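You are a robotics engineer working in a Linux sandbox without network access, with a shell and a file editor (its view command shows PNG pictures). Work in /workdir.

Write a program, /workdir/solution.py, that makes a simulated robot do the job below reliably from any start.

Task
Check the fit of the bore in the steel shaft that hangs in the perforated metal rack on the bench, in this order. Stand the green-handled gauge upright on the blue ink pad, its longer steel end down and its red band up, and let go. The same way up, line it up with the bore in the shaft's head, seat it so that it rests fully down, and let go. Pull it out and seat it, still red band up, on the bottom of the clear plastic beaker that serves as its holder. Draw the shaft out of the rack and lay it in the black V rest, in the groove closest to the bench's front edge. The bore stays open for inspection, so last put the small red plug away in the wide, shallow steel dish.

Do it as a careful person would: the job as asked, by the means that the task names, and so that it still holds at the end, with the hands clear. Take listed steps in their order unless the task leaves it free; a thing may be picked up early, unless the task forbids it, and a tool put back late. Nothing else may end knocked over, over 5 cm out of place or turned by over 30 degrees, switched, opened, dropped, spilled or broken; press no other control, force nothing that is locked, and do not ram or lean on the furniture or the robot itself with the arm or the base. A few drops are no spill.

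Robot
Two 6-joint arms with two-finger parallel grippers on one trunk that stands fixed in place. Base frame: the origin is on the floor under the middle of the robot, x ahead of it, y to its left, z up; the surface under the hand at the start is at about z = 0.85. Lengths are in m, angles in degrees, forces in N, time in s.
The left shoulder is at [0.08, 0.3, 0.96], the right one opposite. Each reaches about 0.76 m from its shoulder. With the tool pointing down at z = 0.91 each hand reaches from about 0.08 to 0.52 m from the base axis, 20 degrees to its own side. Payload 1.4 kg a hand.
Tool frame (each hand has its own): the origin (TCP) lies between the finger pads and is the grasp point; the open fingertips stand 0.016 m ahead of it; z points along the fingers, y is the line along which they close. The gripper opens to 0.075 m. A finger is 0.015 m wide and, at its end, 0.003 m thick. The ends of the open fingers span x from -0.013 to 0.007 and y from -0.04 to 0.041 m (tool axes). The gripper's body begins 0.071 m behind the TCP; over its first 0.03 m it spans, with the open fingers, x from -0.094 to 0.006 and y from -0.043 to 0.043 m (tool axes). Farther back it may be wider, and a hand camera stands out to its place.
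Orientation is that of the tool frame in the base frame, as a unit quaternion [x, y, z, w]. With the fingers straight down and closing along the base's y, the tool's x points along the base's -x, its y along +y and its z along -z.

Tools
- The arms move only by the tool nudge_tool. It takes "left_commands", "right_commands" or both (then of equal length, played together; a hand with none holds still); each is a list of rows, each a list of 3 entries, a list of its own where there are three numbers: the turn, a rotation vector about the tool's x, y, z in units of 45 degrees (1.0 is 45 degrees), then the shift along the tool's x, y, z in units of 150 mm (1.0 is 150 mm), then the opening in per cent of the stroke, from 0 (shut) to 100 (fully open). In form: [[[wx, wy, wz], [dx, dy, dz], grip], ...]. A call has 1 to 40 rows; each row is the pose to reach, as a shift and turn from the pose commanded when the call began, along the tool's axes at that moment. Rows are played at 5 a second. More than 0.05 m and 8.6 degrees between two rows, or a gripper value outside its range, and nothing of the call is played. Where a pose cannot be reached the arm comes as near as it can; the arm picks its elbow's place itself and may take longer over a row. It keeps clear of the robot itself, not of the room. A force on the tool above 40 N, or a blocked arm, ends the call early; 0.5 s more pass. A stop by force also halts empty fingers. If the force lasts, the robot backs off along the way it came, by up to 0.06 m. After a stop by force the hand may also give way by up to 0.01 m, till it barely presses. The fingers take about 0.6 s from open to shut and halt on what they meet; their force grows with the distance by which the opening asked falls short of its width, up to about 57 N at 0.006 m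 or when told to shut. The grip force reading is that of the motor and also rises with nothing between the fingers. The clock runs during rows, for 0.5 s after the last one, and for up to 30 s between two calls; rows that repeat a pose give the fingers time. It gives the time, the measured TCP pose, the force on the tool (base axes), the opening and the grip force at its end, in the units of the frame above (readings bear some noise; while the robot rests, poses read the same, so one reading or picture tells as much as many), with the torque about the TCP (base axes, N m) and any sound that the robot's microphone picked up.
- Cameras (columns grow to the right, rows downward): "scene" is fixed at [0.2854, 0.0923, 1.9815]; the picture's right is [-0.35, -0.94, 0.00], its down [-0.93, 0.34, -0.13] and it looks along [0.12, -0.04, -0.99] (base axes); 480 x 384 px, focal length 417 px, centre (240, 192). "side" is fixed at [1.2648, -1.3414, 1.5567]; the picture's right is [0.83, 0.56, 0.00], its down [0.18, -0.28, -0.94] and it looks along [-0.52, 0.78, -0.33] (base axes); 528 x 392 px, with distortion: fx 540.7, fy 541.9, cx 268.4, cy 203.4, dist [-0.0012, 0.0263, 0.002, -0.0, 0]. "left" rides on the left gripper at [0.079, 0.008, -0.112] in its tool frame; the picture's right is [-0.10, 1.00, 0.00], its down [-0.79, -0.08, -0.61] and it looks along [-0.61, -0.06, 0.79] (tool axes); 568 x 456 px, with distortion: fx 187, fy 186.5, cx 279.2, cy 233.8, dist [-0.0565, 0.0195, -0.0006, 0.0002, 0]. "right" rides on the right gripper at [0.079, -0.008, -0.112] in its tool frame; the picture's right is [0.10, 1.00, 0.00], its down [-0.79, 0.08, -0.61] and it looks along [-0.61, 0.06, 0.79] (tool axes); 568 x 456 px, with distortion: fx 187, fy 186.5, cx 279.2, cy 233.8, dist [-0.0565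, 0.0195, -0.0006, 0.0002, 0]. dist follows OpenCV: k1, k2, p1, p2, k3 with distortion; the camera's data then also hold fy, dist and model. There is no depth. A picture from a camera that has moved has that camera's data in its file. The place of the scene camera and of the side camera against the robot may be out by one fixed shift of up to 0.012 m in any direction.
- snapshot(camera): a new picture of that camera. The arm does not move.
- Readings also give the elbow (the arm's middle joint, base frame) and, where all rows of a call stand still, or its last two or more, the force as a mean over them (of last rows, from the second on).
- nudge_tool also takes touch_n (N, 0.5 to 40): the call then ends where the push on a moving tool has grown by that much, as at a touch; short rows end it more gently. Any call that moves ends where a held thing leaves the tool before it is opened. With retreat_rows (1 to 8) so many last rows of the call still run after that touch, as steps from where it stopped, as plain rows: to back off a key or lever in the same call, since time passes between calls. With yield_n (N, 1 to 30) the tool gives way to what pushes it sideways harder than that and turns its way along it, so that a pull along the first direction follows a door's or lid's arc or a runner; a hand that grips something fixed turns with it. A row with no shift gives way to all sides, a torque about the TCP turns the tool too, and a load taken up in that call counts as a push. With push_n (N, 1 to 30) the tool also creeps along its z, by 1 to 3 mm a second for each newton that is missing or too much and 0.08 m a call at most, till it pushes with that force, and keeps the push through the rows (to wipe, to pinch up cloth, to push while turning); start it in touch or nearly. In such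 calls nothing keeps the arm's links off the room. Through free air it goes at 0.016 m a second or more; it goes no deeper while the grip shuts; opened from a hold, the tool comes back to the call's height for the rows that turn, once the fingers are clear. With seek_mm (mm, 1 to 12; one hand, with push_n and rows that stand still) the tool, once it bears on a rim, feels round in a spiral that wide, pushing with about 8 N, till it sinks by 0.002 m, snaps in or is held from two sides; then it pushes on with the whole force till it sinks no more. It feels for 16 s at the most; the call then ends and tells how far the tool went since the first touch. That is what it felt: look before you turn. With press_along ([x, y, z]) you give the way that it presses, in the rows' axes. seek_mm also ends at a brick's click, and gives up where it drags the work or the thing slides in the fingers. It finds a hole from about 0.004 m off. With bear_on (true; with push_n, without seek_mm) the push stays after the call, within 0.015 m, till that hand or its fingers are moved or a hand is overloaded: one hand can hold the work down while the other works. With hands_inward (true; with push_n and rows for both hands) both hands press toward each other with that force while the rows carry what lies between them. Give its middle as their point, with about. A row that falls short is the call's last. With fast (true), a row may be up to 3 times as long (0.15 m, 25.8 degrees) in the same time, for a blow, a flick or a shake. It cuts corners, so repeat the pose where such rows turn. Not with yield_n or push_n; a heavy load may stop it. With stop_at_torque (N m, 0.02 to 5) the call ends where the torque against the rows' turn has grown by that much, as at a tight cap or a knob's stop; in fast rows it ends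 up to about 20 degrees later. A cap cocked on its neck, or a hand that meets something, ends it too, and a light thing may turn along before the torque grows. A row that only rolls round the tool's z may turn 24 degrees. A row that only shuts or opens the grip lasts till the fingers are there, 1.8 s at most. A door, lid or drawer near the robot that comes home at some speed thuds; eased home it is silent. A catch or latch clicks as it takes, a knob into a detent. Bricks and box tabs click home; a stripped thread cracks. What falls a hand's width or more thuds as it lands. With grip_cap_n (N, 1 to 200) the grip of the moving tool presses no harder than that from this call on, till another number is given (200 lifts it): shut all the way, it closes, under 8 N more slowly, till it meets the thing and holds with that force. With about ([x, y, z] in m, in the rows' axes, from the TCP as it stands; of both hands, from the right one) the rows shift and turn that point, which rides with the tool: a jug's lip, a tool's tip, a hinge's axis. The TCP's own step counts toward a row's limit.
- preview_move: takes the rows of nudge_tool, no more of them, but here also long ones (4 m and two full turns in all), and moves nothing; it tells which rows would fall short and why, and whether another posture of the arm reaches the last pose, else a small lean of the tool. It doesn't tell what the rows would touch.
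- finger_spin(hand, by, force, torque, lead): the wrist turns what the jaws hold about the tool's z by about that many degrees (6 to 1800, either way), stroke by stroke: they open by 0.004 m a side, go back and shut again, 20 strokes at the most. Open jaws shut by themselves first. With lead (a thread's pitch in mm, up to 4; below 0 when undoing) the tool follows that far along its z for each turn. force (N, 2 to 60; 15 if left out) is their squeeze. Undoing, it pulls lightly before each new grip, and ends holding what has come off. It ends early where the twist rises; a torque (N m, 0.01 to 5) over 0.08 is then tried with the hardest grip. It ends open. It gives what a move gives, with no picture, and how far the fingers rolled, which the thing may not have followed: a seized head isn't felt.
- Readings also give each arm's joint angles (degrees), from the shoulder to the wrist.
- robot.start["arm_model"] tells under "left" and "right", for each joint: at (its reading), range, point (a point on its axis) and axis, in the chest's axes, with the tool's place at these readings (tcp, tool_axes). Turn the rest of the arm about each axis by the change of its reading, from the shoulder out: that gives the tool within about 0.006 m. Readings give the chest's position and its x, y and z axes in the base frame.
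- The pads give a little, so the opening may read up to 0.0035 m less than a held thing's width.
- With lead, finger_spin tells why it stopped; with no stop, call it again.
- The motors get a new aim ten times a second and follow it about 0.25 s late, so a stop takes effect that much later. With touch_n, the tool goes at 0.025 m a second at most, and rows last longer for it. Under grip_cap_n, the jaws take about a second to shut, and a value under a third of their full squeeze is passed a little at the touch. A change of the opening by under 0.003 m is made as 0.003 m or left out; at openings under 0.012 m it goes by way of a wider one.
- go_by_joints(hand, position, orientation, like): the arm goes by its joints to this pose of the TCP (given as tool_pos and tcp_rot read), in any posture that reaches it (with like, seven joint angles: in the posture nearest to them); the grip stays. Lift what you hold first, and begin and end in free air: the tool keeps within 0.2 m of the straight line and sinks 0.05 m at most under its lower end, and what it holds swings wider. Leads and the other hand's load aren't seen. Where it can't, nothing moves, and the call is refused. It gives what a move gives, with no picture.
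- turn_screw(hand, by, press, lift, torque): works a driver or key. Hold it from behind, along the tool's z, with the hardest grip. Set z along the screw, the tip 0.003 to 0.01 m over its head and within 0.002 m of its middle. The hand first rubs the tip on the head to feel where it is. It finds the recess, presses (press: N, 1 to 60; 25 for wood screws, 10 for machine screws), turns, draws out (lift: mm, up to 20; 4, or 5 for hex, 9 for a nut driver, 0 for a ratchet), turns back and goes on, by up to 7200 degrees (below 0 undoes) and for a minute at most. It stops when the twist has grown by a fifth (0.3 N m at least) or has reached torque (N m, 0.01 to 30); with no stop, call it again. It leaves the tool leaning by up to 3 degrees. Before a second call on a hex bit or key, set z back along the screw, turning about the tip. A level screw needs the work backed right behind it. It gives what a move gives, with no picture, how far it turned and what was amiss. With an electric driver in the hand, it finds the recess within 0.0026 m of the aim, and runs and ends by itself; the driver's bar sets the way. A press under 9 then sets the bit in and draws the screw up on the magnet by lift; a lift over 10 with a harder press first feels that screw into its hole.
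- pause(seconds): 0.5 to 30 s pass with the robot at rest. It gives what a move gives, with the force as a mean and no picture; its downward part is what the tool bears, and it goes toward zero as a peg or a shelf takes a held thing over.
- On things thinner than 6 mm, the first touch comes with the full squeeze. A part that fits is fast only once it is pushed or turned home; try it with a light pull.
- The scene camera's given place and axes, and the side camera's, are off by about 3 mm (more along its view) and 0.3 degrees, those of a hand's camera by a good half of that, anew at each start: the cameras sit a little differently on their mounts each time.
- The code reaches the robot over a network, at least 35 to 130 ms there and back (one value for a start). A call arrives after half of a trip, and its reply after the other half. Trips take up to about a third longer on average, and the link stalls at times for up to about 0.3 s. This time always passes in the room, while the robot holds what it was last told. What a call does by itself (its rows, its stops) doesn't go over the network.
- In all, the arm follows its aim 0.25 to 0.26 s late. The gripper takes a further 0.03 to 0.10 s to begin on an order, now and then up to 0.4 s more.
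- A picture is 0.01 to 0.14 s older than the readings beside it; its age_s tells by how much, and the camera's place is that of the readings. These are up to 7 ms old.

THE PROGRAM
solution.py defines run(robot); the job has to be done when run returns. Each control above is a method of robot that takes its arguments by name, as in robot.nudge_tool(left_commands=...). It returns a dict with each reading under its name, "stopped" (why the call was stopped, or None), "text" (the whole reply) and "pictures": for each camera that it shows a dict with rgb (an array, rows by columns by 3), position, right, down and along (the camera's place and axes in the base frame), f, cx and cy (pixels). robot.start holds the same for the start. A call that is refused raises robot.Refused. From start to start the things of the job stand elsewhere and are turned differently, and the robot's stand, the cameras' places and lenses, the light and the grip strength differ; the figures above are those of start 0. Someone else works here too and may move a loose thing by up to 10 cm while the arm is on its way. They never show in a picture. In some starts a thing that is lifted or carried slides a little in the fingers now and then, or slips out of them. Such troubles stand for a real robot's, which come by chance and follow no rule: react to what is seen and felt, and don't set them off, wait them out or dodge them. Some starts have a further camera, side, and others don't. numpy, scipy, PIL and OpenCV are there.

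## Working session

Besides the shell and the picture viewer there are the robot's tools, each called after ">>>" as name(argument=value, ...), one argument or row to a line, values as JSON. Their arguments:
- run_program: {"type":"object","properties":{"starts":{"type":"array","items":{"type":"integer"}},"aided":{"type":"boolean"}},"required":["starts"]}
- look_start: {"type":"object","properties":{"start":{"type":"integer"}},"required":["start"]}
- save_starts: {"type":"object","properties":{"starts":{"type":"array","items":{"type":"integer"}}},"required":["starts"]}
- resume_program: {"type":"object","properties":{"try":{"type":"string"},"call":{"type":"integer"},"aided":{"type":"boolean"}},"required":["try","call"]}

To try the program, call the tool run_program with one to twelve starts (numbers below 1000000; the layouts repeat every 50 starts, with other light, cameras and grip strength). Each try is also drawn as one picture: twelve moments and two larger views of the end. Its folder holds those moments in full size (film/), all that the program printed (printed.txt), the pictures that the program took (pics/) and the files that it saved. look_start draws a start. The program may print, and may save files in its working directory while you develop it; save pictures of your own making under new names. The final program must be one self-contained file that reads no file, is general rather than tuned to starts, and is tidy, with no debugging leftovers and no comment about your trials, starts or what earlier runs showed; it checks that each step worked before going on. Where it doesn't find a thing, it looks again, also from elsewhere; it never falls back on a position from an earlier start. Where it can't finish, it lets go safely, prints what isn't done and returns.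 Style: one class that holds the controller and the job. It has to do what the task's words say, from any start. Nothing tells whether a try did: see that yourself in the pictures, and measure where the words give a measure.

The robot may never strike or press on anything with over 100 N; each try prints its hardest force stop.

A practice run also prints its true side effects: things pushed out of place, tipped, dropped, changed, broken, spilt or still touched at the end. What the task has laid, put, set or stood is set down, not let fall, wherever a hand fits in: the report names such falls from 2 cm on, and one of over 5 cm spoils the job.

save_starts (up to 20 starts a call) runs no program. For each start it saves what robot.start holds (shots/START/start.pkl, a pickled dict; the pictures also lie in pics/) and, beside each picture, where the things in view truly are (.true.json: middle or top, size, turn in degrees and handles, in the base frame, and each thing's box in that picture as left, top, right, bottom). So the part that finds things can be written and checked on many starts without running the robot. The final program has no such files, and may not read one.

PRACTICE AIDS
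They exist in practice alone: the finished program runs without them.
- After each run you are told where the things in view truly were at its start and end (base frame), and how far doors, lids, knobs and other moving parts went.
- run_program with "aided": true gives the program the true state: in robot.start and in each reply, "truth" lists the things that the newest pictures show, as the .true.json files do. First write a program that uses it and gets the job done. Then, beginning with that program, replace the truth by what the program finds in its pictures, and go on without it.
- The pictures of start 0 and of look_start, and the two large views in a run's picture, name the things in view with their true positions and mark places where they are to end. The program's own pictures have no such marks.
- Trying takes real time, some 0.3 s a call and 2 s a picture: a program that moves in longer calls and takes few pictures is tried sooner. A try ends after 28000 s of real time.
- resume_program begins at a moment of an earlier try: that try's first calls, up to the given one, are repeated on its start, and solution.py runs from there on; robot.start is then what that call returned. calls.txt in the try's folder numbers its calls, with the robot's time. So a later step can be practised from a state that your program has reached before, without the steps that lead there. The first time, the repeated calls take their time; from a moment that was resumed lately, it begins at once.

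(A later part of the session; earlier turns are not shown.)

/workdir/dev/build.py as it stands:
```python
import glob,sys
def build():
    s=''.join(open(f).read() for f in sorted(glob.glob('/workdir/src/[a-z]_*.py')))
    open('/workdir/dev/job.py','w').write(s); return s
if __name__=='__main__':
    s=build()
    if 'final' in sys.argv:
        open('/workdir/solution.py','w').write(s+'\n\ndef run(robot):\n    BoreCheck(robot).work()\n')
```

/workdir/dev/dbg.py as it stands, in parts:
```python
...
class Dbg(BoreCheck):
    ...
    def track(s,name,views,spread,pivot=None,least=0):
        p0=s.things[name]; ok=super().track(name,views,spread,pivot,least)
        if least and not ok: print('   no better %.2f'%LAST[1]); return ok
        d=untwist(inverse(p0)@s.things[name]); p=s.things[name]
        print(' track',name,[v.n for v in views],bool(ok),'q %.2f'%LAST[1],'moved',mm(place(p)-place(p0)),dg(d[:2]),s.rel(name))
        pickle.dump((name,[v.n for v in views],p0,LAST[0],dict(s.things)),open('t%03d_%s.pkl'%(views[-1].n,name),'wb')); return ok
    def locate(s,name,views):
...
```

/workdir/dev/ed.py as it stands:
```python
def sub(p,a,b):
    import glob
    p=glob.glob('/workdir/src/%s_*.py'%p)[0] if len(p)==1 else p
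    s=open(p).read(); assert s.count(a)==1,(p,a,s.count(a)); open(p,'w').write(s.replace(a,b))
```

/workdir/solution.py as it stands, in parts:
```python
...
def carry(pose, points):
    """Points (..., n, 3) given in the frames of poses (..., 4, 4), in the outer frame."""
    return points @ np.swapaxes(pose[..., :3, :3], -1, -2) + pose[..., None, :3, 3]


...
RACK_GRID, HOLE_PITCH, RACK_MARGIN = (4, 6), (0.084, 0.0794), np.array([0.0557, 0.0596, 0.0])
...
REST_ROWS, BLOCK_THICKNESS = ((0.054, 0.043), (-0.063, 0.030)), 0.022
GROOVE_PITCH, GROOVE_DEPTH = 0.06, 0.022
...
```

View /workdir/runs/053_start116/film.png

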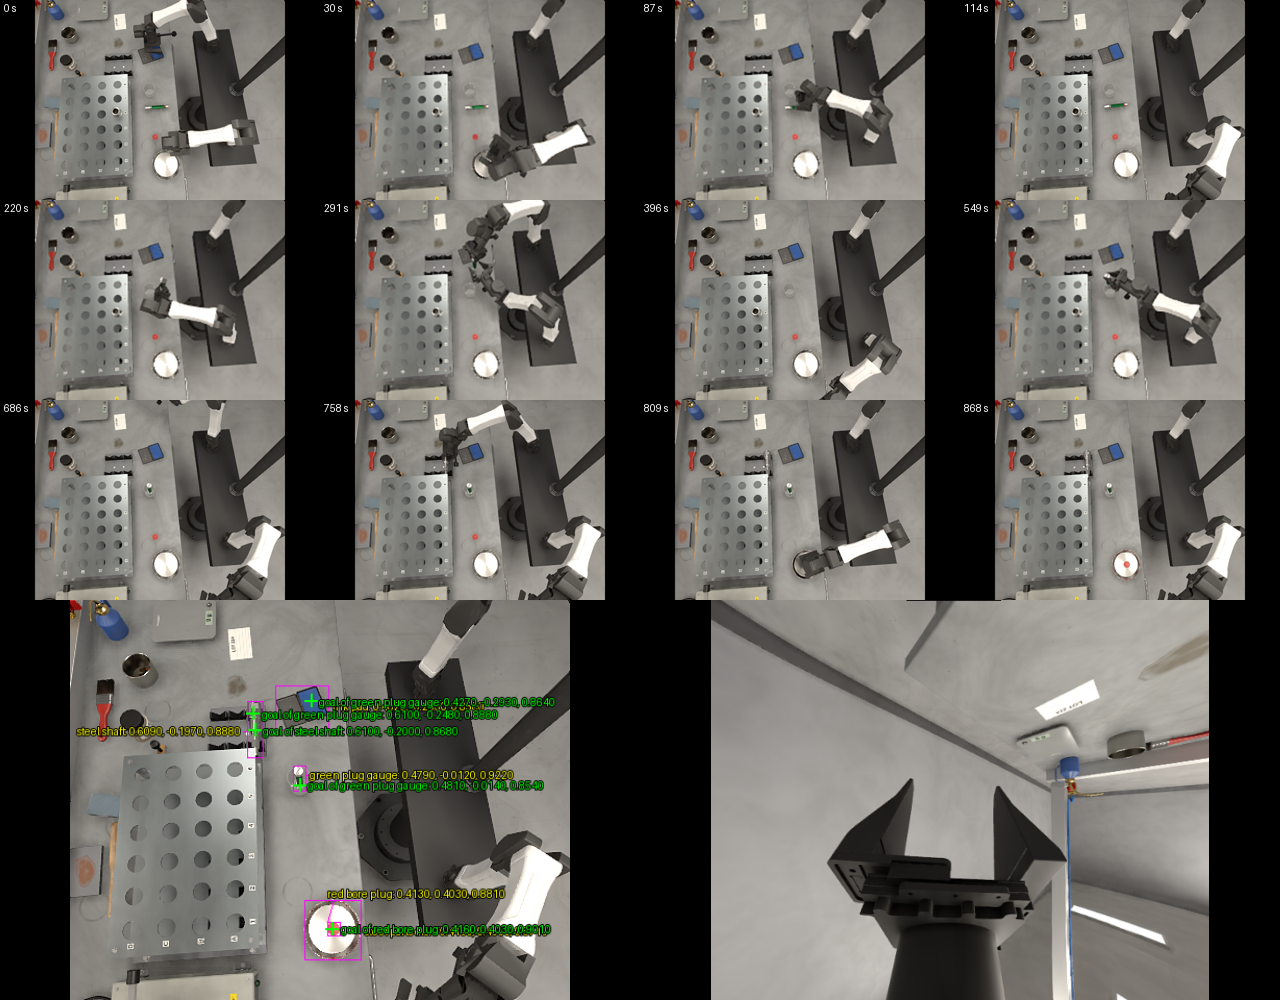

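```bash
cd /workdir/runs/053_start116; sed -n '330,420p' calls.txt | awk '{printf "%s %s %s | ", $1,$2,substr($4,1,5)} NR%6==0{print ""}'; echo; grep -n 'STRAIN_LIMIT\|JOINT_STIFF\|EMPTY_GAP\|JOINT_DRAG\|LOAD_DRAG' ../../src/a_geometry.py; sed -n 1,110p ../../src/a_geometry.py
```

```text
330 596.3 go_by | 331 597.1 go_by | 332 597.9 go_by | 333 598.7 go_by | 334 599.4 go_by | 335 605.6 nudge | 
336 606.6 nudge | 337 606.7 snaps | 338 609.3 nudge | 339 609.3 snaps | 340 610.6 nudge | 341 611.5 nudge | 
342 613.1 nudge | 343 615.2 nudge | 344 616.4 nudge | 345 618.1 nudge | 346 619.4 nudge | 347 621.1 nudge | 
348 622.3 nudge | 349 624.1 nudge | 350 625.5 nudge | 351 627.2 nudge | 352 628.5 nudge | 353 630.2 nudge | 
354 631.4 nudge | 355 632.7 nudge | 356 634.5 nudge | 357 636.4 nudge | 358 641.0 nudge | 359 641.8 go_by | 
360 642.6 go_by | 361 643.4 go_by | 362 648.1 go_by | 363 648.9 go_by | 364 649.7 go_by | 365 650.5 go_by | 
366 651.2 go_by | 367 652.0 go_by | 368 652.8 go_by | 369 653.6 go_by | 370 654.4 go_by | 371 655.1 go_by | 
372 655.9 go_by | 373 656.7 go_by | 374 657.5 go_by | 375 658.3 go_by | 376 659.1 go_by | 377 659.9 go_by | 
378 660.6 go_by | 379 661.4 go_by | 380 662.2 go_by | 381 663.0 go_by | 382 663.8 go_by | 383 664.6 go_by | 
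384 665.4 go_by | 385 666.2 go_by | 386 667.0 go_by | 387 667.8 go_by | 388 668.6 go_by | 389 669.4 go_by | 
390 670.2 go_by | 391 671.0 go_by | 392 671.7 go_by | 393 672.5 go_by | 394 673.3 go_by | 395 674.1 go_by | 
396 674.9 go_by | 397 675.7 go_by | 398 676.5 go_by | 399 677.3 go_by | 400 678.1 go_by | 401 678.9 go_by | 
402 679.6 go_by | 403 680.4 go_by | 404 681.2 go_by | 405 682.0 go_by | 406 682.8 go_by | 407 683.6 go_by | 
408 684.4 go_by | 409 685.2 go_by | 410 686.0 go_by | 411 686.0 snaps | 412 689.8 nudge | 413 690.6 nudge | 
414 690.7 snaps | 415 695.1 nudge | 416 696.0 nudge | 417 696.0 snaps | 418 700.7 nudge | 419 701.5 nudge | 
420 701.6 snaps | 
27:JOINT_DRAG = np.array([0.2, 0.55, 0.35, 0.35, 0.2, 0.2]) * DEG
28:JOINT_STIFFNESS = np.array([80.0, 80.0, 80.0, 10.0, 10.0, 10.0])
29:LOAD_DRAG = np.array([0.0, 0.15, 0.18, 0.07, 0.07, 0.07])
30:STRAIN_LIMIT = 0.068
31:STROKE, EMPTY_GAP = 0.075, 0.004
"""Plug-gauge check of a shaft's bore with a two-armed robot.

The rack's grid of holes serves as the measuring frame: the fixed camera and both arms are
calibrated on it, things are found by fitting their outlines to the pictures, and grips and
paths are chosen by testing reach and clearance.  Poses are 4 x 4 matrices in metres; a
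thing's frame has its origin in the middle of its foot and z along its axis.
"""
import heapq
import itertools
from types import SimpleNamespace as Record

import cv2
import numpy as np
from scipy.optimize import least_squares
from scipy.spatial.transform import Rotation

DEG = np.pi / 180
HANDS = {"left": 1, "right": -1}
OTHER = {"left": "right", "right": "left"}

# The arm: link offsets, joint ranges, and how far each joint trails its command.
SHOULDER, UPPER_ARM, FOREARM, WRIST = 0.02, 0.264, (-0.06, 0.0, 0.245), 0.074
TOOL = (0.044, 0.0, 0.1663)
ELBOW_STRAIGHT = np.arctan2(-FOREARM[0], FOREARM[2])
JOINT_LOW = np.array([-110, -70, 22, -88, -88, -118]) * DEG
JOINT_HIGH = np.array([110, 118, 165, 88, 88, 118]) * DEG
JOINT_DRAG = np.array([0.2, 0.55, 0.35, 0.35, 0.2, 0.2]) * DEG
JOINT_STIFFNESS = np.array([80.0, 80.0, 80.0, 10.0, 10.0, 10.0])
LOAD_DRAG = np.array([0.0, 0.15, 0.18, 0.07, 0.07, 0.07])
STRAIN_LIMIT = 0.068
STROKE, EMPTY_GAP = 0.075, 0.004

# An arm's errors: six joint zeros, the shift of its foot, the turn and shift of its camera.
ERROR_MEAN = np.r_[np.array([0, 0.5, 0, 1.5, 0, 0]) * DEG, np.zeros(9)]
ERROR_SPREAD = np.r_[np.array([0.6, 0.6, 0.7, 3, 2.5, 4]) * DEG, 0.012, 0.012, 0.004,
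                     [0.15 * DEG] * 3, [0.0015] * 3]
SCENE_SPREAD = np.r_[[0.3 * DEG] * 3, [0.006] * 3]
SPREAD_UNITS = np.r_[[DEG] * 3, [0.001] * 3]
SIGHTING_SPREAD = np.r_[[0.25 * DEG] * 3, [0.001] * 3]

# Where a hand stops to calibrate: reach, height, then swing, yaw, pitch and roll in degrees.
CALIBRATION_STOPS = [(0.52, 1.14, 12, -35, 30, -60), (0.58, 1.12, 0, 0, 20, 0),
                     (0.47, 1.13, -12, 25, 42, 60), (0.32, 1.08, 20, -45, 52, 0)]

# Where a thing may change hands, wait or be put down, with x counted from the bench's front
# edge, and what changing hands or putting it down costs against an awkward grip.
HANDOVER_POINTS = [(0.15, 0.0, 1.08), (0.13, 0.1, 1.06), (0.13, -0.1, 1.06), (0.1, 0.0, 1.02),
                   (0.07, 0.0, 1.1)]
WAITING_POINTS = [(x, y, 1.08) for x in (0.06, 0.12, 0.17) for y in (0.56, 0.62)]
FREE_SPOTS = np.arange(0.07, 0.26, 0.03), np.arange(-15, 16) * 0.03
HANDOVER_COST, DETOUR_COST = 2.5, 14.0

# From what cost on the way to the V rest counts as barred, and how far the beaker then yields.
CRAMPED_COST, BEAKER_SHIFT = 10.0, 0.036

# What the gripper hides from its camera: a finger's corners and the edge of the body.
FINGER_HULL = np.array([(0.009, -0.002, 0.018), (0.009, 0.005, 0.018), (-0.012, -0.002, 0.018),
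                        (0.009, -0.002, -0.075), (0.009, 0.024, -0.075),
                        (-0.09, -0.002, -0.071), (-0.09, 0.024, -0.071)])
BODY_EDGE = (0.006, 0.0, -0.064)

# Balls (x, y, z, radius) that cover a finger, from its inner face outward, and the hand.
FINGER_BALLS = np.array(
    [(x, r * 0.7, z, r) for z, r, xs in [(0.0135, 0.0025, (0.004, -0.007)),
                                         (0.000, 0.004, (0.003, -0.011)),
                                         (-0.016, 0.006, (0.001, -0.021)),
                                         (-0.036, 0.009, (-0.002, -0.020, -0.038)),
                                         (-0.062, 0.016, (-0.008, -0.036, -0.064))] for x in xs])
HAND_BALLS = np.array(
    [(x, y, -0.084, 0.018) for x in (-0.012, -0.044, -0.077) for y in (-0.03, 0.03)]
    + [(-0.044, 0, -0.118, 0.036), (-0.044, 0, -0.166, 0.04), (0.086, 0, -0.123, 0.022)]
    + [(x, 0, -0.127, 0.011) for x in (0.01, 0.032, 0.054)])
SPHERE = np.array([np.divide(corner, np.linalg.norm(corner))
                   for corner in itertools.product((-1, 0, 1), repeat=3) if any(corner)])


def shift(offset):
    """Poses that shift by the given vectors."""
    offset = np.asarray(offset, float)
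    pose = np.tile(np.eye(4), offset.shape[:-1] + (1, 1))
    pose[..., :3, 3] = offset
    return pose


def turn(axis, angle):
    """Poses that turn about the axis "x", "y" or "z"."""
    angle = np.asarray(angle, float)
    i, j = {"x": (1, 2), "y": (2, 0), "z": (0, 1)}[axis]
    pose = np.tile(np.eye(4), angle.shape + (1, 1))
    pose[..., i, i] = pose[..., j, j] = np.cos(angle)
    pose[..., j, i] = np.sin(angle)
    pose[..., i, j] = -np.sin(angle)
    return pose


def twist(six):
    """Poses from a rotation vector followed by a shift."""
    six = np.asarray(six, float)
    pose = shift(six[..., 3:])
    turns = Rotation.from_rotvec(six[..., :3].reshape(-1, 3)).as_matrix()
    pose[..., :3, :3] = turns.reshape(six.shape[:-1] + (3, 3))
    return pose


def untwist(pose):
    """The rotation vectors and shifts of poses."""
    turns = Rotation.from_matrix(pose[..., :3, :3].reshape(-1, 3, 3)).as_rotvec()
    return np.concatenate([turns.reshape(pose.shape[:-2] + (3,)), pose[..., :3, 3]], -1)
```

```bash
cd /workdir/dev; for r in 120 159; do echo == $r; sed -n '/bring shaft/,/bring plug/p' ../runs/054_start$r/log.txt | grep -v "^   #[0-9]* look\|sight" | sed 's/  */ /g; s/\[ /[/g; s/ \]/]/g; s/ dq \[[^]]*\]//; s/ miss \[[^]]*\]//' | awk '/^ #/{n++; if(n%4!=0) next} {print}' | cut -c1-150; done
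```

```text
== 120
 > bring shaft rest
PLAN shaft rest c9.2 l:rack g161 l 0 p 0 q5 2 q6 -4 | l:air g161 l 0 p -0 q5 49 q6 -4 | r:air g 93 l -10 p-10 q5 -19 q6 4 | r:rest g 93 l -10 p 59 q5 
 > take shaft
 > grasp shaft
 track shaft [28] True q 0.39 moved [-1.8 4.3 1.] [0. 0.] err [-1.4 3.6 1.] tilt 0.0 true 0
 #175 t291.1 l n0 at [646.7 80.5 1022.2] gap 42.8 w9.0 T[646 79 948]/0
 #179 t294.2 l n0 at [648.1 81.5 1026.2] gap 42.8 w9.0 T[646 79 948]/1
 > draw_out left
 #183 t297.5 l n0 at [647.8 81.9 1089.5] gap 42.8 w9.0 T[645 79 1009]/1
 #187 t300.7 l n0 at [646.9 82.5 1166.4] gap 42.8 w9.0 T[645 80 1087]/1
PLAN shaft rest c7.9 l:air g162 l 0 p -0 q5 38 q6 -4 | r:air g100 l -10 p-10 q5 -19 q6 4 | r:rest g100 l -10 p 59 q5 12 q6 93 0.6s
 > hand_over shaft
 #191 t305.0 l n0 at [642.7 82.8 1165.7] gap 42.8 w9.0 T[640 78 1086]/1
 #195 t308.3 l n0 at [576.7 94.6 1178.7] gap 42.8 w9.0 T[576 90 1099]/1
 #199 t311.6 l n0 at [505.6 97.1 1161.8] gap 42.8 w9.0 T[504 94 1084]/0
 #203 t314.8 l n0 at [442.6 98.3 1133.3] gap 42.8 w9.0 T[439 95 1056]/1
 > grasp shaft
 track shaft [29] True q 0.38 moved [-2. -5.4 -4.2] [0.07 0.59] err [-1.1 -2. 0.7] tilt 0.8 true 1
 track shaft [29, 30] True q 0.39 moved [-2.1 -5.2 -4.1] [-0.88 0.82] err [0.6 -0.5 0.7] tilt 1.6 true 1
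 #209 t326.6 r n2 at [433. 97. 1064.1] gap 71.6 w0.0 
 #212 t331.1 l n3 at [436.6 99.5 1124.2] gap 75.0 w0.0 
 #216 t339.7 r n0 at [434.8 96.4 1054.7] gap 32.1 w9.0 T[432 97 1040]/4
PLAN shaft rest c2.8 r:rest g 99 l -10 p 59 q5 12 q6 94 0.4s
 > line_up shaft
 #220 t345.6 r n0 at [475.2 75.7 1051.1] gap 32.1 w9.0 T[470 78 1038]/16
 #224 t348.8 r n0 at [521. 37.7 1041.9] gap 32.1 w9.0 T[515 41 1030]/33
 #228 t351.9 r n0 at [557.6 -6.4 1036.3] gap 32.1 w9.0 T[551 -1 1027]/50
 #232 t355.1 r n0 at [585.8 -59.5 1034.5] gap 32.1 w9.0 T[580 -53 1027]/65
 #236 t358.3 r n0 at [604.2 -116.9 1034.1] gap 32.1 w9.0 T[600 -109 1029]/78
 #240 t361.5 r n0 at [611.6 -179.4 1036.6] gap 32.1 w9.0 T[610 -171 1033]/88
 #244 t364.7 r n0 at [606. -243.9 1038.9] gap 32.1 w9.0 T[607 -235 1037]/95
 #248 t367.8 r n0 at [605.3 -260.6 986.7] gap 32.1 w9.0 T[607 -254 985]/93
 track rest [31, 32] True q 0.58 moved [0.5 1.4 0.] [-0. 0.] err [0.1 1.2 0.] tilt 0.0 true None
 track shaft [31, 32] True q 0.38 moved [1.1 -1. -1.3] [-0. -0.] err [-0.9 1.5 1.9] tilt 90.0 true 89
 no better 0.39
 #254 t371.6 r n0 at [603.9 -257.6 942.5] gap 32.1 w9.0 T[605 -251 940]/89
 > set_down shaft
 #258 t375.6 r n5 at [602.4 -254.9 887.6] gap 32.1 w-1.0 T[605 -249 888]/90
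 track shaft [33, 34] True q 0.33 moved [-2.4 0.4 -2.1] [-0. 0.] err [-1.3 1.6 -1.6] tilt 90.0 true 90
 > bring plug dish
== 159
 > bring shaft rest
PLAN shaft rest c9.3 l:rack g160 l 20 p 20 q5 -2 q6 -2 | l:air g160 l 20 p 20 q5 20 q6 7 | r:air g100 l -10 p-10 q5 -35 q6 9 | r:rest g100 l -10 p 59 
 > take shaft
 > grasp shaft
 track shaft [34] True q 0.36 moved [5. -1.9 1.4] [0. -0.] err [5.3 -1.6 1.4] tilt 0.0 true 0
 #200 t349.2 l n0 at [650.6 32.3 1020.8] gap 41.9 w9.0 T[642 33 948]/0
 #204 t352.3 l n0 at [651. 30.8 1025.] gap 41.9 w9.0 T[643 32 948]/0
 > draw_out left
 #208 t355.7 l n0 at [632.4 40.9 1108.8] gap 41.9 w9.0 T[635 35 1030]/9
 #212 t358.9 l n0 at [622.6 45.2 1169.5] gap 41.9 w9.0 T[626 40 1091]/10
PLAN shaft rest c7.3 l:air g160 l 20 p 20 q5 29 q6 11 | r:air g 93 l -10 p-10 q5 -35 q6 9 | r:rest g 93 l -10 p 59 q5 9 q6 91 0.6s
 > hand_over shaft
 #216 t363.2 l n0 at [590.8 30.8 1175.7] gap 41.9 w9.0 T[593 28 1098]/8
 #220 t366.5 l n0 at [523.4 9.6 1164.7] gap 41.9 w9.0 T[520 12 1087]/3
 #224 t369.7 l n0 at [459.4 -0.3 1150.2] gap 41.9 w9.0 T[453 5 1073]/1
 > grasp shaft
 track shaft [35] True q 0.36 moved [-7.9 0.8 -7.6] [0.21 0.87] err [-2. -4.9 -1.5] tilt 1.2 true 1
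 track shaft [35, 36] True q 0.36 moved [-7.1 2.3 -7.2] [-0.79 0.84] err [-0.4 -2. -1.3] tilt 1.5 true 1
 #230 t380.0 r n2 at [446.6 2.6 1072.4] gap 71.7 w0.0 
 #233 t384.8 l n3 at [451.7 -1.9 1144.3] gap 74.9 w0.0 
 #237 t393.6 r n0 at [447.8 3. 1065.] gap 32.6 w9.0 T[446 5 1061]/3
PLAN shaft rest c3.0 r:rest g 92 l -10 p 59 q5 9 q6 91 0.8s
 > line_up shaft
 #241 t398.8 r n0 at [490.5 -17.5 1074.7] gap 32.6 w9.0 T[488 -12 1071]/15
 #245 t402.0 r n0 at [539.8 -55.2 1083.7] gap 32.6 w9.0 T[539 -50 1080]/32
 #249 t405.3 r n0 at [581.5 -101.5 1094.6] gap 32.6 w9.0 T[582 -97 1091]/47
 #253 t408.6 r n0 at [610.8 -157.2 1106.6] gap 32.6 w9.0 T[612 -153 1103]/61
 #257 t411.8 r n0 at [627.2 -220.4 1119.3] gap 32.6 w9.0 T[629 -217 1115]/73
 #261 t415.1 r n0 at [628.2 -288.5 1132.5] gap 32.6 w9.0 T[631 -286 1129]/82
 #265 t418.4 r n0 at [626.1 -296.9 1066.5] gap 32.6 w9.0 T[628 -294 1062]/85
 #269 t421.6 r n0 at [613.1 -296.2 992.4] gap 32.6 w9.0 T[615 -293 989]/88
 track rest [37, 38] True q 0.52 moved [0.1 -2.6 -0.] [0. -0.] err [0.4 -2.6 0.] tilt 0.0 true None
 track shaft [37, 38] True q 0.35 moved [1.9 -0.7 -2.5] [0. -0.] err [0.1 -1.4 1.6] tilt 89.9 true 89
 no better 0.34
 #275 t425.7 r n0 at [600.4 -296.1 942.5] gap 32.6 w9.0 T[602 -293 938]/89
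 > set_down shaft
 #279 t428.9 r n0 at [599.7 -298.6 917.3] gap 32.6 w9.0 T[601 -296 913]/89
 #283 t434.5 r n3 at [599.4 -298.3 890.2] gap 48.6 w0.0 
 track shaft [39, 40] True q 0.34 moved [-2.3 1.4 -0.5] [0. 0.] err [-2. 0.9 0.] tilt 90.0 true 90
 > bring plug dish
```

```bash
cd /workdir/runs/053_start120; sed -n '225,470p' calls.txt | awk '{k=substr($4,1,5); if(k!=p){printf "\n%s %s %s", $1,$2,k; p=k; n=0} else {n++; last=$1}; }' | tr '\n' '|' | cut -c1-2500; echo; echo; cd ../053_start159;  sed -n '150,330p' calls.txt | awk '{k=substr($4,1,5); if(k!=p){printf "\n%s %s %s", $1,$2,k; p=k; n=0} else {n++; last=$1}; }' | tr '\n' '|' | cut -c1-2000; cat /workdir/dev/drive_shaft.py
```

```text
|225 433.6 nudge|227 439.1 snaps|228 441.9 nudge|230 444.3 go_by|259 475.4 nudge|260 475.5 snaps|261 478.1 nudge|262 478.1 snaps|263 479.2 nudge|270 492.6 go_by|311 529.3 nudge|314 535.7 snaps|315 539.5 nudge|317 540.4 snaps|318 544.6 nudge|320 545.4 snaps|321 550.0 nudge|323 550.9 snaps|324 555.4 nudge|326 556.2 snaps|327 562.0 nudge|330 567.5 snaps|331 571.9 nudge|333 572.8 snaps|334 577.6 nudge|336 578.5 snaps|337 585.4 nudge|340 617.3 snaps|341 621.5 nudge|345 651.7 snaps|346 657.3 nudge|348 659.5 go_by|423 719.1 nudge|426 723.4 go_by|428 725.4 nudge


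|150 314.2 go_by|156 319.9 nudge|160 325.1 snaps|162 329.1 nudge|163 329.2 snaps|164 332.2 nudge|166 334.4 go_by|180 349.4 nudge|181 350.1 go_by|183 351.0 snaps|185 352.8 nudge|186 353.6 go_by|193 360.0 nudge|197 365.8 snaps|199 373.4 nudge|200 373.4 snaps|201 376.4 nudge|203 378.8 go_by|228 405.7 nudge|229 405.8 snaps|230 408.4 nudge|231 408.5 snaps|232 409.5 nudge|239 423.1 go_by|271 452.1 nudge|274 458.4 snaps|275 463.0 nudge|277 463.9 snaps|278 468.5 nudge|280 469.3 snaps|281 473.7 nudge|283 474.7 snaps|284 480.5 nudge|287 486.0 snaps|288 490.5 nudge|290 491.4 snaps|291 496.0 nudge|293 496.9 snaps|294 502.9 nudge|297 531.1 snaps|298 535.3 nudge|301 541.6 snaps|302 546.6 nudge|305 552.5 snaps|306 557.2 nudge|309 563.8 snaps|310 569.0 nudge|311 570.0 go_by|313 570.9 snaps|314 576.1 nudge|316 577.0 snaps|317 582.0 nudge|319 582.8 snaps|320 588.6 nudge|323 594.7 snaps|324 599.1 nudge|326 600.0 snaps|327 606.1 nudge|330 634.6 snaps
import sys,os; sys.path.insert(0,'/workdir/dev')
from dbg import *
import traceback
FIRST='/workdir/runs/041_start97/pics/007_scene.png'
class D(Dbg):
    def fix_frame(s):
        super().fix_frame(); s.first_picture=cv2.imread(FIRST)[...,::-1].copy()
def run(robot):
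    job.ROUNDS=3
    J=D(robot); J.done={'pad','bore','beaker'}; J.seats={'shaft':'unknown','gauge':'beaker'}
    try: J.work()
    except Exception: print(traceback.format_exc())
    print('END real %.0f'%(time.time()-J.t0))
```

View /workdir/runs/053_start120/film.png

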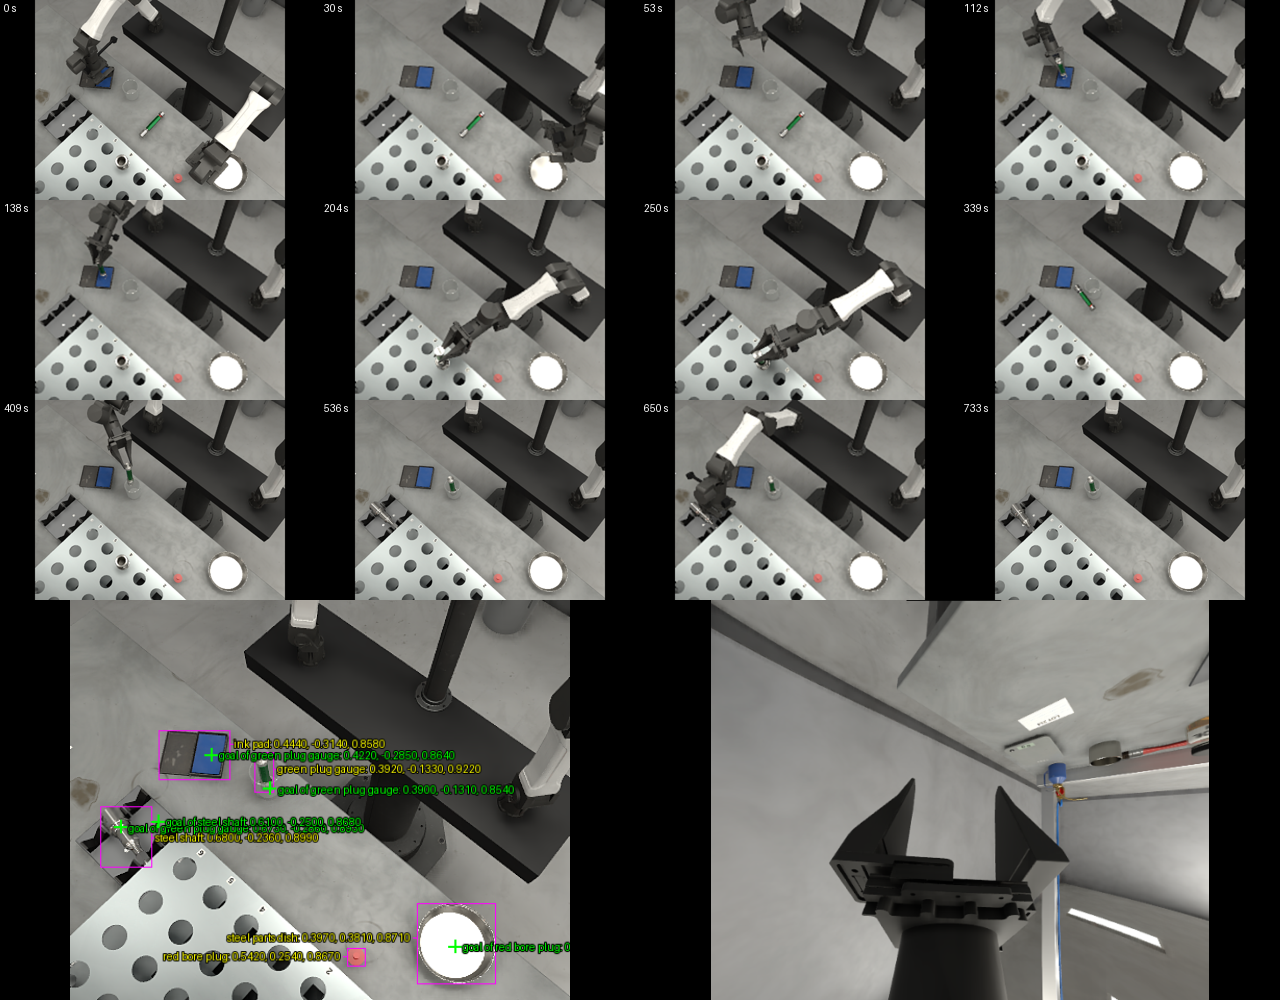

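```bash
cd /workdir/dev; cat > drive_peek.py <<'E'
import sys,os; sys.path.insert(0,'/workdir/dev')
from dbg import *
def run(robot):
    s=robot.start
    print({k:s[k] for k in s if k.startswith('right') or k=='time'})
    for cam in ('right','scene'):
        o=robot.snapshot(camera=cam)
        print([t for t in o['truth'] if 'shaft' in str(t.get('name'))])
        cv2.imwrite('peek_%s.png'%cam,o['pictures'][cam]['rgb'][...,::-1])
E
cp drive_peek.py ../solution.py; cat cam.py | head -30
```

```text
import numpy as np, cv2, pickle, json, glob
from lib import *
class Cam:
    def __init__(s,pic):
        s.rgb=np.asarray(pic['rgb']); s.p=np.array(pic['position'],float)
        s.R=Rot.from_matrix(np.array([pic['right'],pic['down'],pic['along']]).T).as_matrix()
        s.fx=pic['f']; s.fy=pic.get('fy',pic['f']); s.cx=pic['cx']; s.cy=pic['cy']; s.dist=np.array(pic.get('dist',np.zeros(5)),float)
        s.K=np.array([[s.fx,0,s.cx],[0,s.fy,s.cy],[0,0,1.]])
    def proj(s,P,off=-0.5):
        c=(np.asarray(P,float)-s.p)@s.R
        z=np.maximum(c[...,2],1e-6); x=c[...,0]/z; y=c[...,1]/z; r2=x*x+y*y
        k1,k2,p1,p2,k3=s.dist; f=1+r2*(k1+r2*(k2+r2*k3))
        xd=x*f+2*p1*x*y+p2*(r2+2*x*x); yd=y*f+p1*(r2+2*y*y)+2*p2*x*y
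        return np.stack([s.fx*xd+s.cx+off,s.fy*yd+s.cy+off],-1)
    def ray(s,uv,off=-0.5):
        uv=np.asarray(uv,float)-off; n=cv2.undistortPointsIter(uv.reshape(-1,1,2),s.K,s.dist,None,None,(3,30,1e-9)).reshape(-1,2)
        d=np.c_[n,np.ones(len(n))]@s.R.T; d/=np.linalg.norm(d,axis=1)[:,None]
        return d.reshape(uv.shape[:-1]+(3,))
    def on(s,uv,z):
        d=s.ray(uv); return s.p+d*((z-s.p[2])/d[...,2])[...,None]
    def ortho(s,z,x0,x1,y0,y1,res):
        # rows: x falling, cols: y falling
        X,Y=np.meshgrid(np.arange(x1,x0,-res),np.arange(y1,y0,-res),indexing='ij')
        uv=s.proj(np.stack([X,Y,np.full_like(X,z)],-1)).astype(np.float32)
        return cv2.remap(s.rgb,uv[...,0],uv[...,1],cv2.INTER_CUBIC)
def start(s):
    d=pickle.load(open(f'/workdir/shots/{s}/start.pkl','rb')); T={}
    for f in glob.glob(f'/workdir/shots/{s}/pics/*.true.json'):
        T.update(truth(json.load(open(f))['things']))
    return d,T
```

>>> resume_program(
  try="053_start120",
  call=305,
  aided=true,
)

```text
start 120: the program ran to its end; ended at 524 s after 2 calls; force stops 0; side effects: bench shaft is still touched; picture: runs/055_start120/film.png
truly, at the start (base frame, m): green plug gauge middle [0.447, 0.03, 0.863], turned -90.0 degrees; ink pad top [0.422, -0.285, 0.864], turned -143.0 degrees; shaft bore at A4 top [0.65, 0.082, 0.999], turned -90.0 degrees; beaker top [0.4, -0.133, 0.854], turned -97.0 degrees; steel shaft middle [0.65, 0.082, 0.948], turned -16.0 degrees; black V rest front groove top [0.61, -0.25, 0.868], turned -90.0 degrees; red bore plug middle [0.542, 0.254, 0.867], turned -118.0 degrees; steel parts dish middle [0.397, 0.381, 0.871], turned -76.0 degrees; ink pad middle [0.444, -0.314, 0.858], turned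 -143.0 degrees; plastic beaker middle [0.4, -0.133, 0.893], turned -97.0 degrees; right bench drawer middle [0.483, -0.379, 0.74], slid to 0.0 (shut 0.0, open 0.34); left bench drawer middle [0.483, 0.52, 0.74], slid to 0.0 (shut 0.0, open 0.34); leak tester start button middle [0.61, 0.578, 0.886], slid to -0.0 (shut 0.0, open 0.004); leak tester power switch middle [0.607, 0.627, 0.879], turned to 0.0 degrees (shut 0.0, open 90.0); route card middle [0.66, -0.6, 0.85], turned -86.0 degrees
truly, at the end (base frame, m): green plug gauge middle [0.392, -0.133, 0.922], turned -138.0 degrees; ink pad top [0.422, -0.285, 0.864], turned -143.0 degrees; shaft bore at A4 top [0.626, -0.309, 1.023], turned 152.0 degrees; beaker top [0.39, -0.131, 0.854], turned -100.0 degrees; steel shaft middle [0.627, -0.258, 1.019], turned 178.0 degrees; black V rest front groove top [0.61, -0.25, 0.868], turned -90.0 degrees; red bore plug middle [0.542, 0.254, 0.867], turned -118.0 degrees; steel parts dish middle [0.397, 0.381, 0.871], turned -76.0 degrees; ink pad middle [0.444, -0.314, 0.858], turned -143.0 degrees; plastic beaker middle [0.39, -0.131, 0.892], turned -100.0 degrees; inspection stamp middle [0.905, -0.205, 0.887], turned -90.0 degrees; right bench drawer middle [0.483, -0.379, 0.74], slid to 0.0 (shut 0.0, open 0.34); black jar lid middle [0.97, -0.28, 0.934], turned -90.0 degrees; rust oil jar middle [0.97, -0.28, 0.894], turned -90.0 degrees; route card middle [0.66, -0.6, 0.85], turned -86.0 degrees; leak tester start button middle [0.61, 0.578, 0.886], slid to -0.0 (shut 0.0, open 0.004)
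truly, parts that move: right bench drawer slides from 0 (shut) to 340 (open) mm: 0 at the start, 0 to 0 on the way, 0 at the end; left bench drawer slides from 0 (shut) to 340 (open) mm: 0 at the start, 0 to 0 on the way, 0 at the end; leak tester start button slides from 0 (shut) to 4 (open) mm: -0 at the start, -0 to -0 on the way, -0 at the end; leak tester power switch turns from 0 (shut) to 90 (open) degrees: 0 at the start, 0 to 0 on the way, 0 at the end; clamp wedge bolt slides from 0 (shut) to 72 (open) mm: 0 at the start, 0 to 0 on the way, 0 at the end; red sealing clamp turns from 0 (shut) to 100 (open) degrees: 100 at the start, 100 to 100 on the way, 100 at the end
{'time': 523.7, 'right_tool_pos': [0.6276, -0.2623, 1.0235], 'right_tcp_rot': [0.674, 0.683, 0.172, 0.223], 'right_ft_force': [4.3, -0.4, -3.8], 'right_ft_torque': [0.21, 0.05, 0.0], 'right_finger_gap': 0.0321, 'right_finger_force': 52.7, 'right_joint angles': [0.6, 42.1, 0.0, 44.9, 60.5, 94.1, 88.5], 'right_elbow': [0.2571, -0.2979, 1.156]}
[{'name': 'shaft bore at A4', 'top': [0.627, -0.309, 1.023], 'size': [0.028, 0.028], 'yaw': 152.0}, {'name': 'steel shaft', 'centre': [0.627, -0.258, 1.019], 'size': [0.047, 0.047, 0.18], 'yaw': 178.0, 'tilt': 85, 'foot_top_z': [0.985, 1.053]}]
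[{'name': 'shaft bore at A4', 'top': [0.626, -0.309, 1.023], 'size': [0.028, 0.028], 'yaw': 152.0}, {'name': 'steel shaft', 'centre': [0.627, -0.258, 1.019], 'size': [0.047, 0.047, 0.18], 'yaw': 178.0, 'tilt': 85, 'foot_top_z': [0.985, 1.053]}]
```

View /workdir/runs/055_start120/peek_right.png

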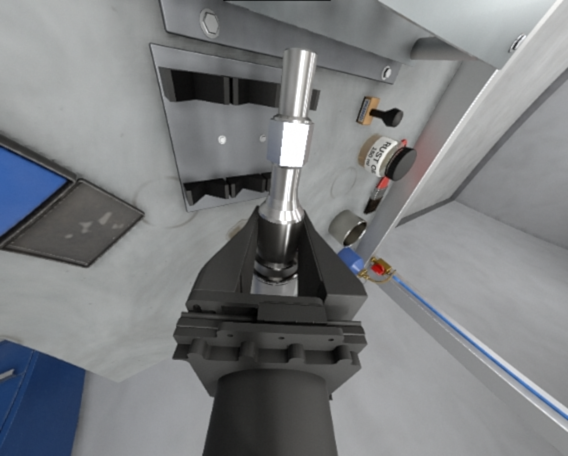

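>>> resume_program(
  try="053_start120",
  call=307,
  aided=true,
)

```text
start 120: the program ran to its end; ended at 525 s after 2 calls; force stops 0; side effects: bench shaft is still touched; picture: runs/056_start120/film.png
truly, at the start (base frame, m): green plug gauge middle [0.447, 0.03, 0.863], turned -90.0 degrees; ink pad top [0.422, -0.285, 0.864], turned -143.0 degrees; shaft bore at A4 top [0.65, 0.082, 0.999], turned -90.0 degrees; beaker top [0.4, -0.133, 0.854], turned -97.0 degrees; steel shaft middle [0.65, 0.082, 0.948], turned -16.0 degrees; black V rest front groove top [0.61, -0.25, 0.868], turned -90.0 degrees; red bore plug middle [0.542, 0.254, 0.867], turned -118.0 degrees; steel parts dish middle [0.397, 0.381, 0.871], turned -76.0 degrees; ink pad middle [0.444, -0.314, 0.858], turned -143.0 degrees; plastic beaker middle [0.4, -0.133, 0.893], turned -97.0 degrees; right bench drawer middle [0.483, -0.379, 0.74], slid to 0.0 (shut 0.0, open 0.34); left bench drawer middle [0.483, 0.52, 0.74], slid to 0.0 (shut 0.0, open 0.34); leak tester start button middle [0.61, 0.578, 0.886], slid to -0.0 (shut 0.0, open 0.004); leak tester power switch middle [0.607, 0.627, 0.879], turned to 0.0 degrees (shut 0.0, open 90.0); route card middle [0.66, -0.6, 0.85], turned -86.0 degrees
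truly, at the end (base frame, m): green plug gauge middle [0.392, -0.133, 0.922], turned -138.0 degrees; ink pad top [0.422, -0.285, 0.864], turned -143.0 degrees; shaft bore at A4 top [0.617, -0.312, 0.982], turned 132.0 degrees; beaker top [0.39, -0.131, 0.854], turned -100.0 degrees; steel shaft middle [0.618, -0.261, 0.978], turned 178.0 degrees; black V rest front groove top [0.61, -0.25, 0.868], turned -90.0 degrees; red bore plug middle [0.542, 0.254, 0.867], turned -118.0 degrees; steel parts dish middle [0.397, 0.381, 0.871], turned -76.0 degrees; ink pad middle [0.444, -0.314, 0.858], turned -143.0 degrees; plastic beaker middle [0.39, -0.131, 0.892], turned -100.0 degrees; right bench drawer middle [0.483, -0.379, 0.74], slid to 0.0 (shut 0.0, open 0.34); inspection stamp middle [0.905, -0.205, 0.887], turned -90.0 degrees; black jar lid middle [0.97, -0.28, 0.934], turned -90.0 degrees; route card middle [0.66, -0.6, 0.85], turned -86.0 degrees; rust oil jar middle [0.97, -0.28, 0.894], turned -90.0 degrees; leak tester start button middle [0.61, 0.578, 0.886], slid to -0.0 (shut 0.0, open 0.004)
truly, parts that move: right bench drawer slides from 0 (shut) to 340 (open) mm: 0 at the start, 0 to 0 on the way, 0 at the end; left bench drawer slides from 0 (shut) to 340 (open) mm: 0 at the start, 0 to 0 on the way, 0 at the end; leak tester start button slides from 0 (shut) to 4 (open) mm: -0 at the start, -0 to -0 on the way, -0 at the end; leak tester power switch turns from 0 (shut) to 90 (open) degrees: 0 at the start, 0 to 0 on the way, 0 at the end
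{'time': 525.3, 'right_tool_pos': [0.6181, -0.2637, 0.9829], 'right_tcp_rot': [0.687, 0.689, 0.141, 0.182], 'right_ft_force': [10.0, -0.6, 0.2], 'right_ft_torque': [0.13, 0.09, 0.03], 'right_finger_gap': 0.0321, 'right_finger_force': 52.7, 'right_joint angles': [0.2, 44.2, 0.0, 47.9, 61.5, 93.3, 89.3], 'right_elbow': [0.2641, -0.2989, 1.149]}
[{'name': 'shaft bore at A4', 'top': [0.617, -0.312, 0.982], 'size': [0.028, 0.028], 'yaw': 132.0}, {'name': 'steel shaft', 'centre': [0.618, -0.261, 0.978], 'size': [0.047, 0.047, 0.18], 'yaw': 178.0, 'tilt': 86, 'foot_top_z': [0.943, 1.013]}]
[{'name': 'shaft bore at A4', 'top': [0.617, -0.312, 0.982], 'size': [0.028, 0.028], 'yaw': 132.0}, {'name': 'steel shaft', 'centre': [0.618, -0.261, 0.978], 'size': [0.047, 0.047, 0.18], 'yaw': 178.0, 'tilt': 86, 'foot_top_z': [0.943, 1.013]}]
```

```bash
cd /workdir/dev; cat ed.py; cat > e1.py <<'E'
from ed import sub
sub('d','''            self.arms[hand].strain_limit *= 0.9 if "blocked" in stop else 1
''','''            if "blocked" in stop:
                self.arms[hand].strain_limit *= 0.9
                self.arms[hand].weight *= 0.75
''')
sub('e','''                if quality > best + 0.02:
''','''                if quality > best + 0.02 and not (name == "rest" and self.in_rack(pose)):
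''')
sub('e','''    def locate(self, name, views):
''','''    def in_rack(self, pose):
        """Whether a pose of the V rest would put one of its rows into the rack."""
        low, high = self.holes.min(0) - RACK_MARGIN, self.holes.max(0) + RACK_MARGIN
        rows = carry(pose, np.array([(GROOVE_PITCH, y, 0) for y, _ in REST_ROWS]))
        return ((low < rows) & (rows < high))[:, :2].all(1).any()

    def locate(self, name, views):
''')
E
python e1.py; python build.py; sed -i "s/pickle.dump((name,\[v.n for v in views\],p0,LAST\[0\],dict(s.things)),open('t%03d_%s.pkl'%(views\[-1\].n,name),'wb')); return ok/pickle.dump((name,[v.n for v in views],p0,LAST[0],dict(s.things)),open('t%03d_%s.pkl'%(views[-1].n if views else 999,name),'wb')); return ok/" dbg.py; sed "s#041_start97#053_start120#" drive_shaft.py > ../solution.py; ls ../runs/053_start120/pics/007_scene.png; cat t_r109.py; cat t_plan.py | head -40
```

```text
def sub(p,a,b):
    import glob
    p=glob.glob('/workdir/src/%s_*.py'%p)[0] if len(p)==1 else p
    s=open(p).read(); assert s.count(a)==1,(p,a,s.count(a)); open(p,'w').write(s.replace(a,b))
../runs/053_start120/pics/007_scene.png
from t_legs import *
import glob
def state(run,n,what):
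    J=world(0); J.readings=dict(J.readings)
    d,w,args=pickle.load(open('/workdir/runs/%s/s%03d_%s.pkl'%(run,n,what),'rb')); vars(J).update(d)
    for h,a in J.arms.items(): setq(J,h,a.aim,a.load.width if a.load else a.opening)
    return J,args
if __name__=='__main__':
    J,(name,st)=state('050_start109',65,'line_up'); h=st.hand; a=J.arms[h]
    room=lambda q: J.clearance(h,q,J.gap(h),J.obstacles(),a.load,'laden')
    p=J.pose_at(h,a.aim); print('q',dg(a.aim),mm(room(a.aim)))
    for up in (0.01,0.02,0.04,0.06,0.09,0.12,0.16):
        q=J.joints_for(h,lift(up)@p); print(up,dg(q).round(),dg(slack(q)),mm(room(q)),'need',mm(room(a.aim)-0.003+0.06*np.abs(q-a.aim).max()))
    goal=J.joints_for(h,lift(0.02)@st.site.path[-1]@J.spun(st)); print(dg(goal),mm(room(goal)))
    for k in range(4):
        t=time.time()
        try: P=J.route(h,goal); Q=np.vstack([np.linspace(x,y,30) for x,y in zip([a.aim,*P],P)]); print(len(P),mm(room(Q)[::6]).round(),'%.1fs'%(time.time()-t))
        except Setback as e: print(e)
    J,_=state('050_start107',75,'set_down'); a=J.arms['right']; print('strain',J.strain('right',a.aim,2.6),a.strain_limit)
    J,(name,st)=state('050_start109',65,'line_up'); a=J.arms[h]
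    c,r=J.balls(h,a.aim,J.gap(h),a.load); S=J.obstacles()
    for i,s in enumerate(S):
        d=(distance_to([s],c)-r)/np.clip(r/0.009,0.3,1)
        if d.min()<0.03: print(i,mm(d.min()),mm(c[d.argmin()]),r[d.argmin()])
from show import *
from cam import start
TN2={k:v for k,v in TN.items() if k!='shaft'}
def GY(t): return (t['yaw']+90)*DEG
def world(s):
    d,T=start(s)
    class R: start=d; Refused=KeyError
    J=BoreCheck(R); b=T['bore']['c']
    grid=np.c_[tuple(combinations(range(4),range(6)))]*HOLE_PITCH; J.holes=np.c_[grid-grid[2]+b[:2],np.full(24,RACK_TOP)]; J.edge=J.holes[0,0]-BENCH_FRONT
    for n,k in TN2.items():
        if k in T:
            c=T[k]['c']; J.things[n]=resting(c[0],c[1],T[k]['yaw']*DEG*(n=='pad') if n!='gauge' else GY(T[k]),POSTURES['gauge'][0] if n=='gauge' else np.eye(4)); J.seats[n]='bench'
        else: print('missing',s,n)
    J.things['shaft']=shift([b[0],b[1],0.858]); J.seats['shaft']='rack'; return J
def desc(J,st):
    p=st.site.path[0]@st.hold; P=np.concatenate([[p@lift(-BACK_OFF)],st.site.path@st.hold]); q=J.joints_for(st.hand,P); pitch=np.arcsin(-p[2,2])
    name=J.now; room=J.clearance(st.hand,q[[0,1,-1]],st.gap,J.obstacles([name]),other=False).min()
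    return '%s:%-6s g%3.0f l%4.0f p%3.0f s%2.0f r%2.0f'%(st.hand[0],st.site.kind,1e3*st.hold[2,3],st.lean/DEG,pitch/DEG,slack(q).min()/DEG,room*1e3)
if __name__=='__main__':
  for s in eval(sys.argv[1]):
    J=world(s); th=J.things
    for name,kind,_ in STEPS:
        J.now=name; tg=J.target(kind); c,P=J.plan(name,[tg]); det=DETOUR_COST+J.least_cost(name,tg)
        if c>det:
            t=time.time(); f,A=J.plan_aside(name); print('#  relay? %.1f+%.1f vs %.1f'%(f,det,c),A and ' | '.join(desc(J,x) for x in A),A and mm(place(A[-1].site.path[0])),'%.1fs'%(time.time()-t))
            if f+det<c: th[name]=A[-1].site.path[0]; J.seats[name]='bench'; c,P=J.plan(name,[tg])
        print('%2d'%s,name[0],'c%.1f'%c,' | '.join(desc(J,x) for x in P) if P else kind+' NONE',flush=True)
        th[name]=tg.path[0]; J.seats[name]=kind
```

>>> resume_program(
  try="053_start120",
  call=310,
  aided=true,
)

```text
start 120: the program ran to its end; ended at 751 s after 79 calls; force stops 0; side effects: none; picture: runs/057_start120/film.png
truly, at the start (base frame, m): green plug gauge middle [0.447, 0.03, 0.863], turned -90.0 degrees; ink pad top [0.422, -0.285, 0.864], turned -143.0 degrees; shaft bore at A4 top [0.65, 0.082, 0.999], turned -90.0 degrees; beaker top [0.4, -0.133, 0.854], turned -97.0 degrees; steel shaft middle [0.65, 0.082, 0.948], turned -16.0 degrees; black V rest front groove top [0.61, -0.25, 0.868], turned -90.0 degrees; red bore plug middle [0.542, 0.254, 0.867], turned -118.0 degrees; steel parts dish middle [0.397, 0.381, 0.871], turned -76.0 degrees; ink pad middle [0.444, -0.314, 0.858], turned -143.0 degrees; plastic beaker middle [0.4, -0.133, 0.893], turned -97.0 degrees; right bench drawer middle [0.483, -0.379, 0.74], slid to 0.0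 (shut 0.0, open 0.34); left bench drawer middle [0.483, 0.52, 0.74], slid to 0.0 (shut 0.0, open 0.34); leak tester start button middle [0.61, 0.578, 0.886], slid to -0.0 (shut 0.0, open 0.004); leak tester power switch middle [0.607, 0.627, 0.879], turned to 0.0 degrees (shut 0.0, open 90.0); route card middle [0.66, -0.6, 0.85], turned -86.0 degrees
truly, at the end (base frame, m): green plug gauge middle [0.392, -0.133, 0.922], turned -138.0 degrees; ink pad top [0.422, -0.285, 0.864], turned -143.0 degrees; shaft bore at A4 top [0.61, -0.308, 0.891], turned 0.0 degrees; beaker top [0.39, -0.131, 0.854], turned -100.0 degrees; steel shaft middle [0.61, -0.257, 0.889], turned 6.0 degrees; black V rest front groove top [0.61, -0.25, 0.868], turned -90.0 degrees; red bore plug middle [0.542, 0.254, 0.867], turned -118.0 degrees; steel parts dish middle [0.397, 0.381, 0.871], turned -76.0 degrees; ink pad middle [0.444, -0.314, 0.858], turned -143.0 degrees; leak tester start button middle [0.61, 0.578, 0.886], slid to -0.0 (shut 0.0, open 0.004); leak tester power switch middle [0.607, 0.627, 0.879], turned to 0.0 degrees (shut 0.0, open 90.0)
truly, parts that move: right bench drawer slides from 0 (shut) to 340 (open) mm: 0 at the start, 0 to 0 on the way, 0 at the end; left bench drawer slides from 0 (shut) to 340 (open) mm: 0 at the start, 0 to 0 on the way, 0 at the end; leak tester start button slides from 0 (shut) to 4 (open) mm: -0 at the start, -0 to -0 on the way, -0 at the end; leak tester power switch turns from 0 (shut) to 90 (open) degrees: 0 at the start, 0 to 0 on the way, 0 at the end; clamp wedge bolt slides from 0 (shut) to 72 (open) mm: 0 at the start, 0 to 0 on the way, 0 at the end; red sealing clamp turns from 0 (shut) to 100 (open) degrees: 100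 at the start, 100 to 100 on the way, 100 at the end
```

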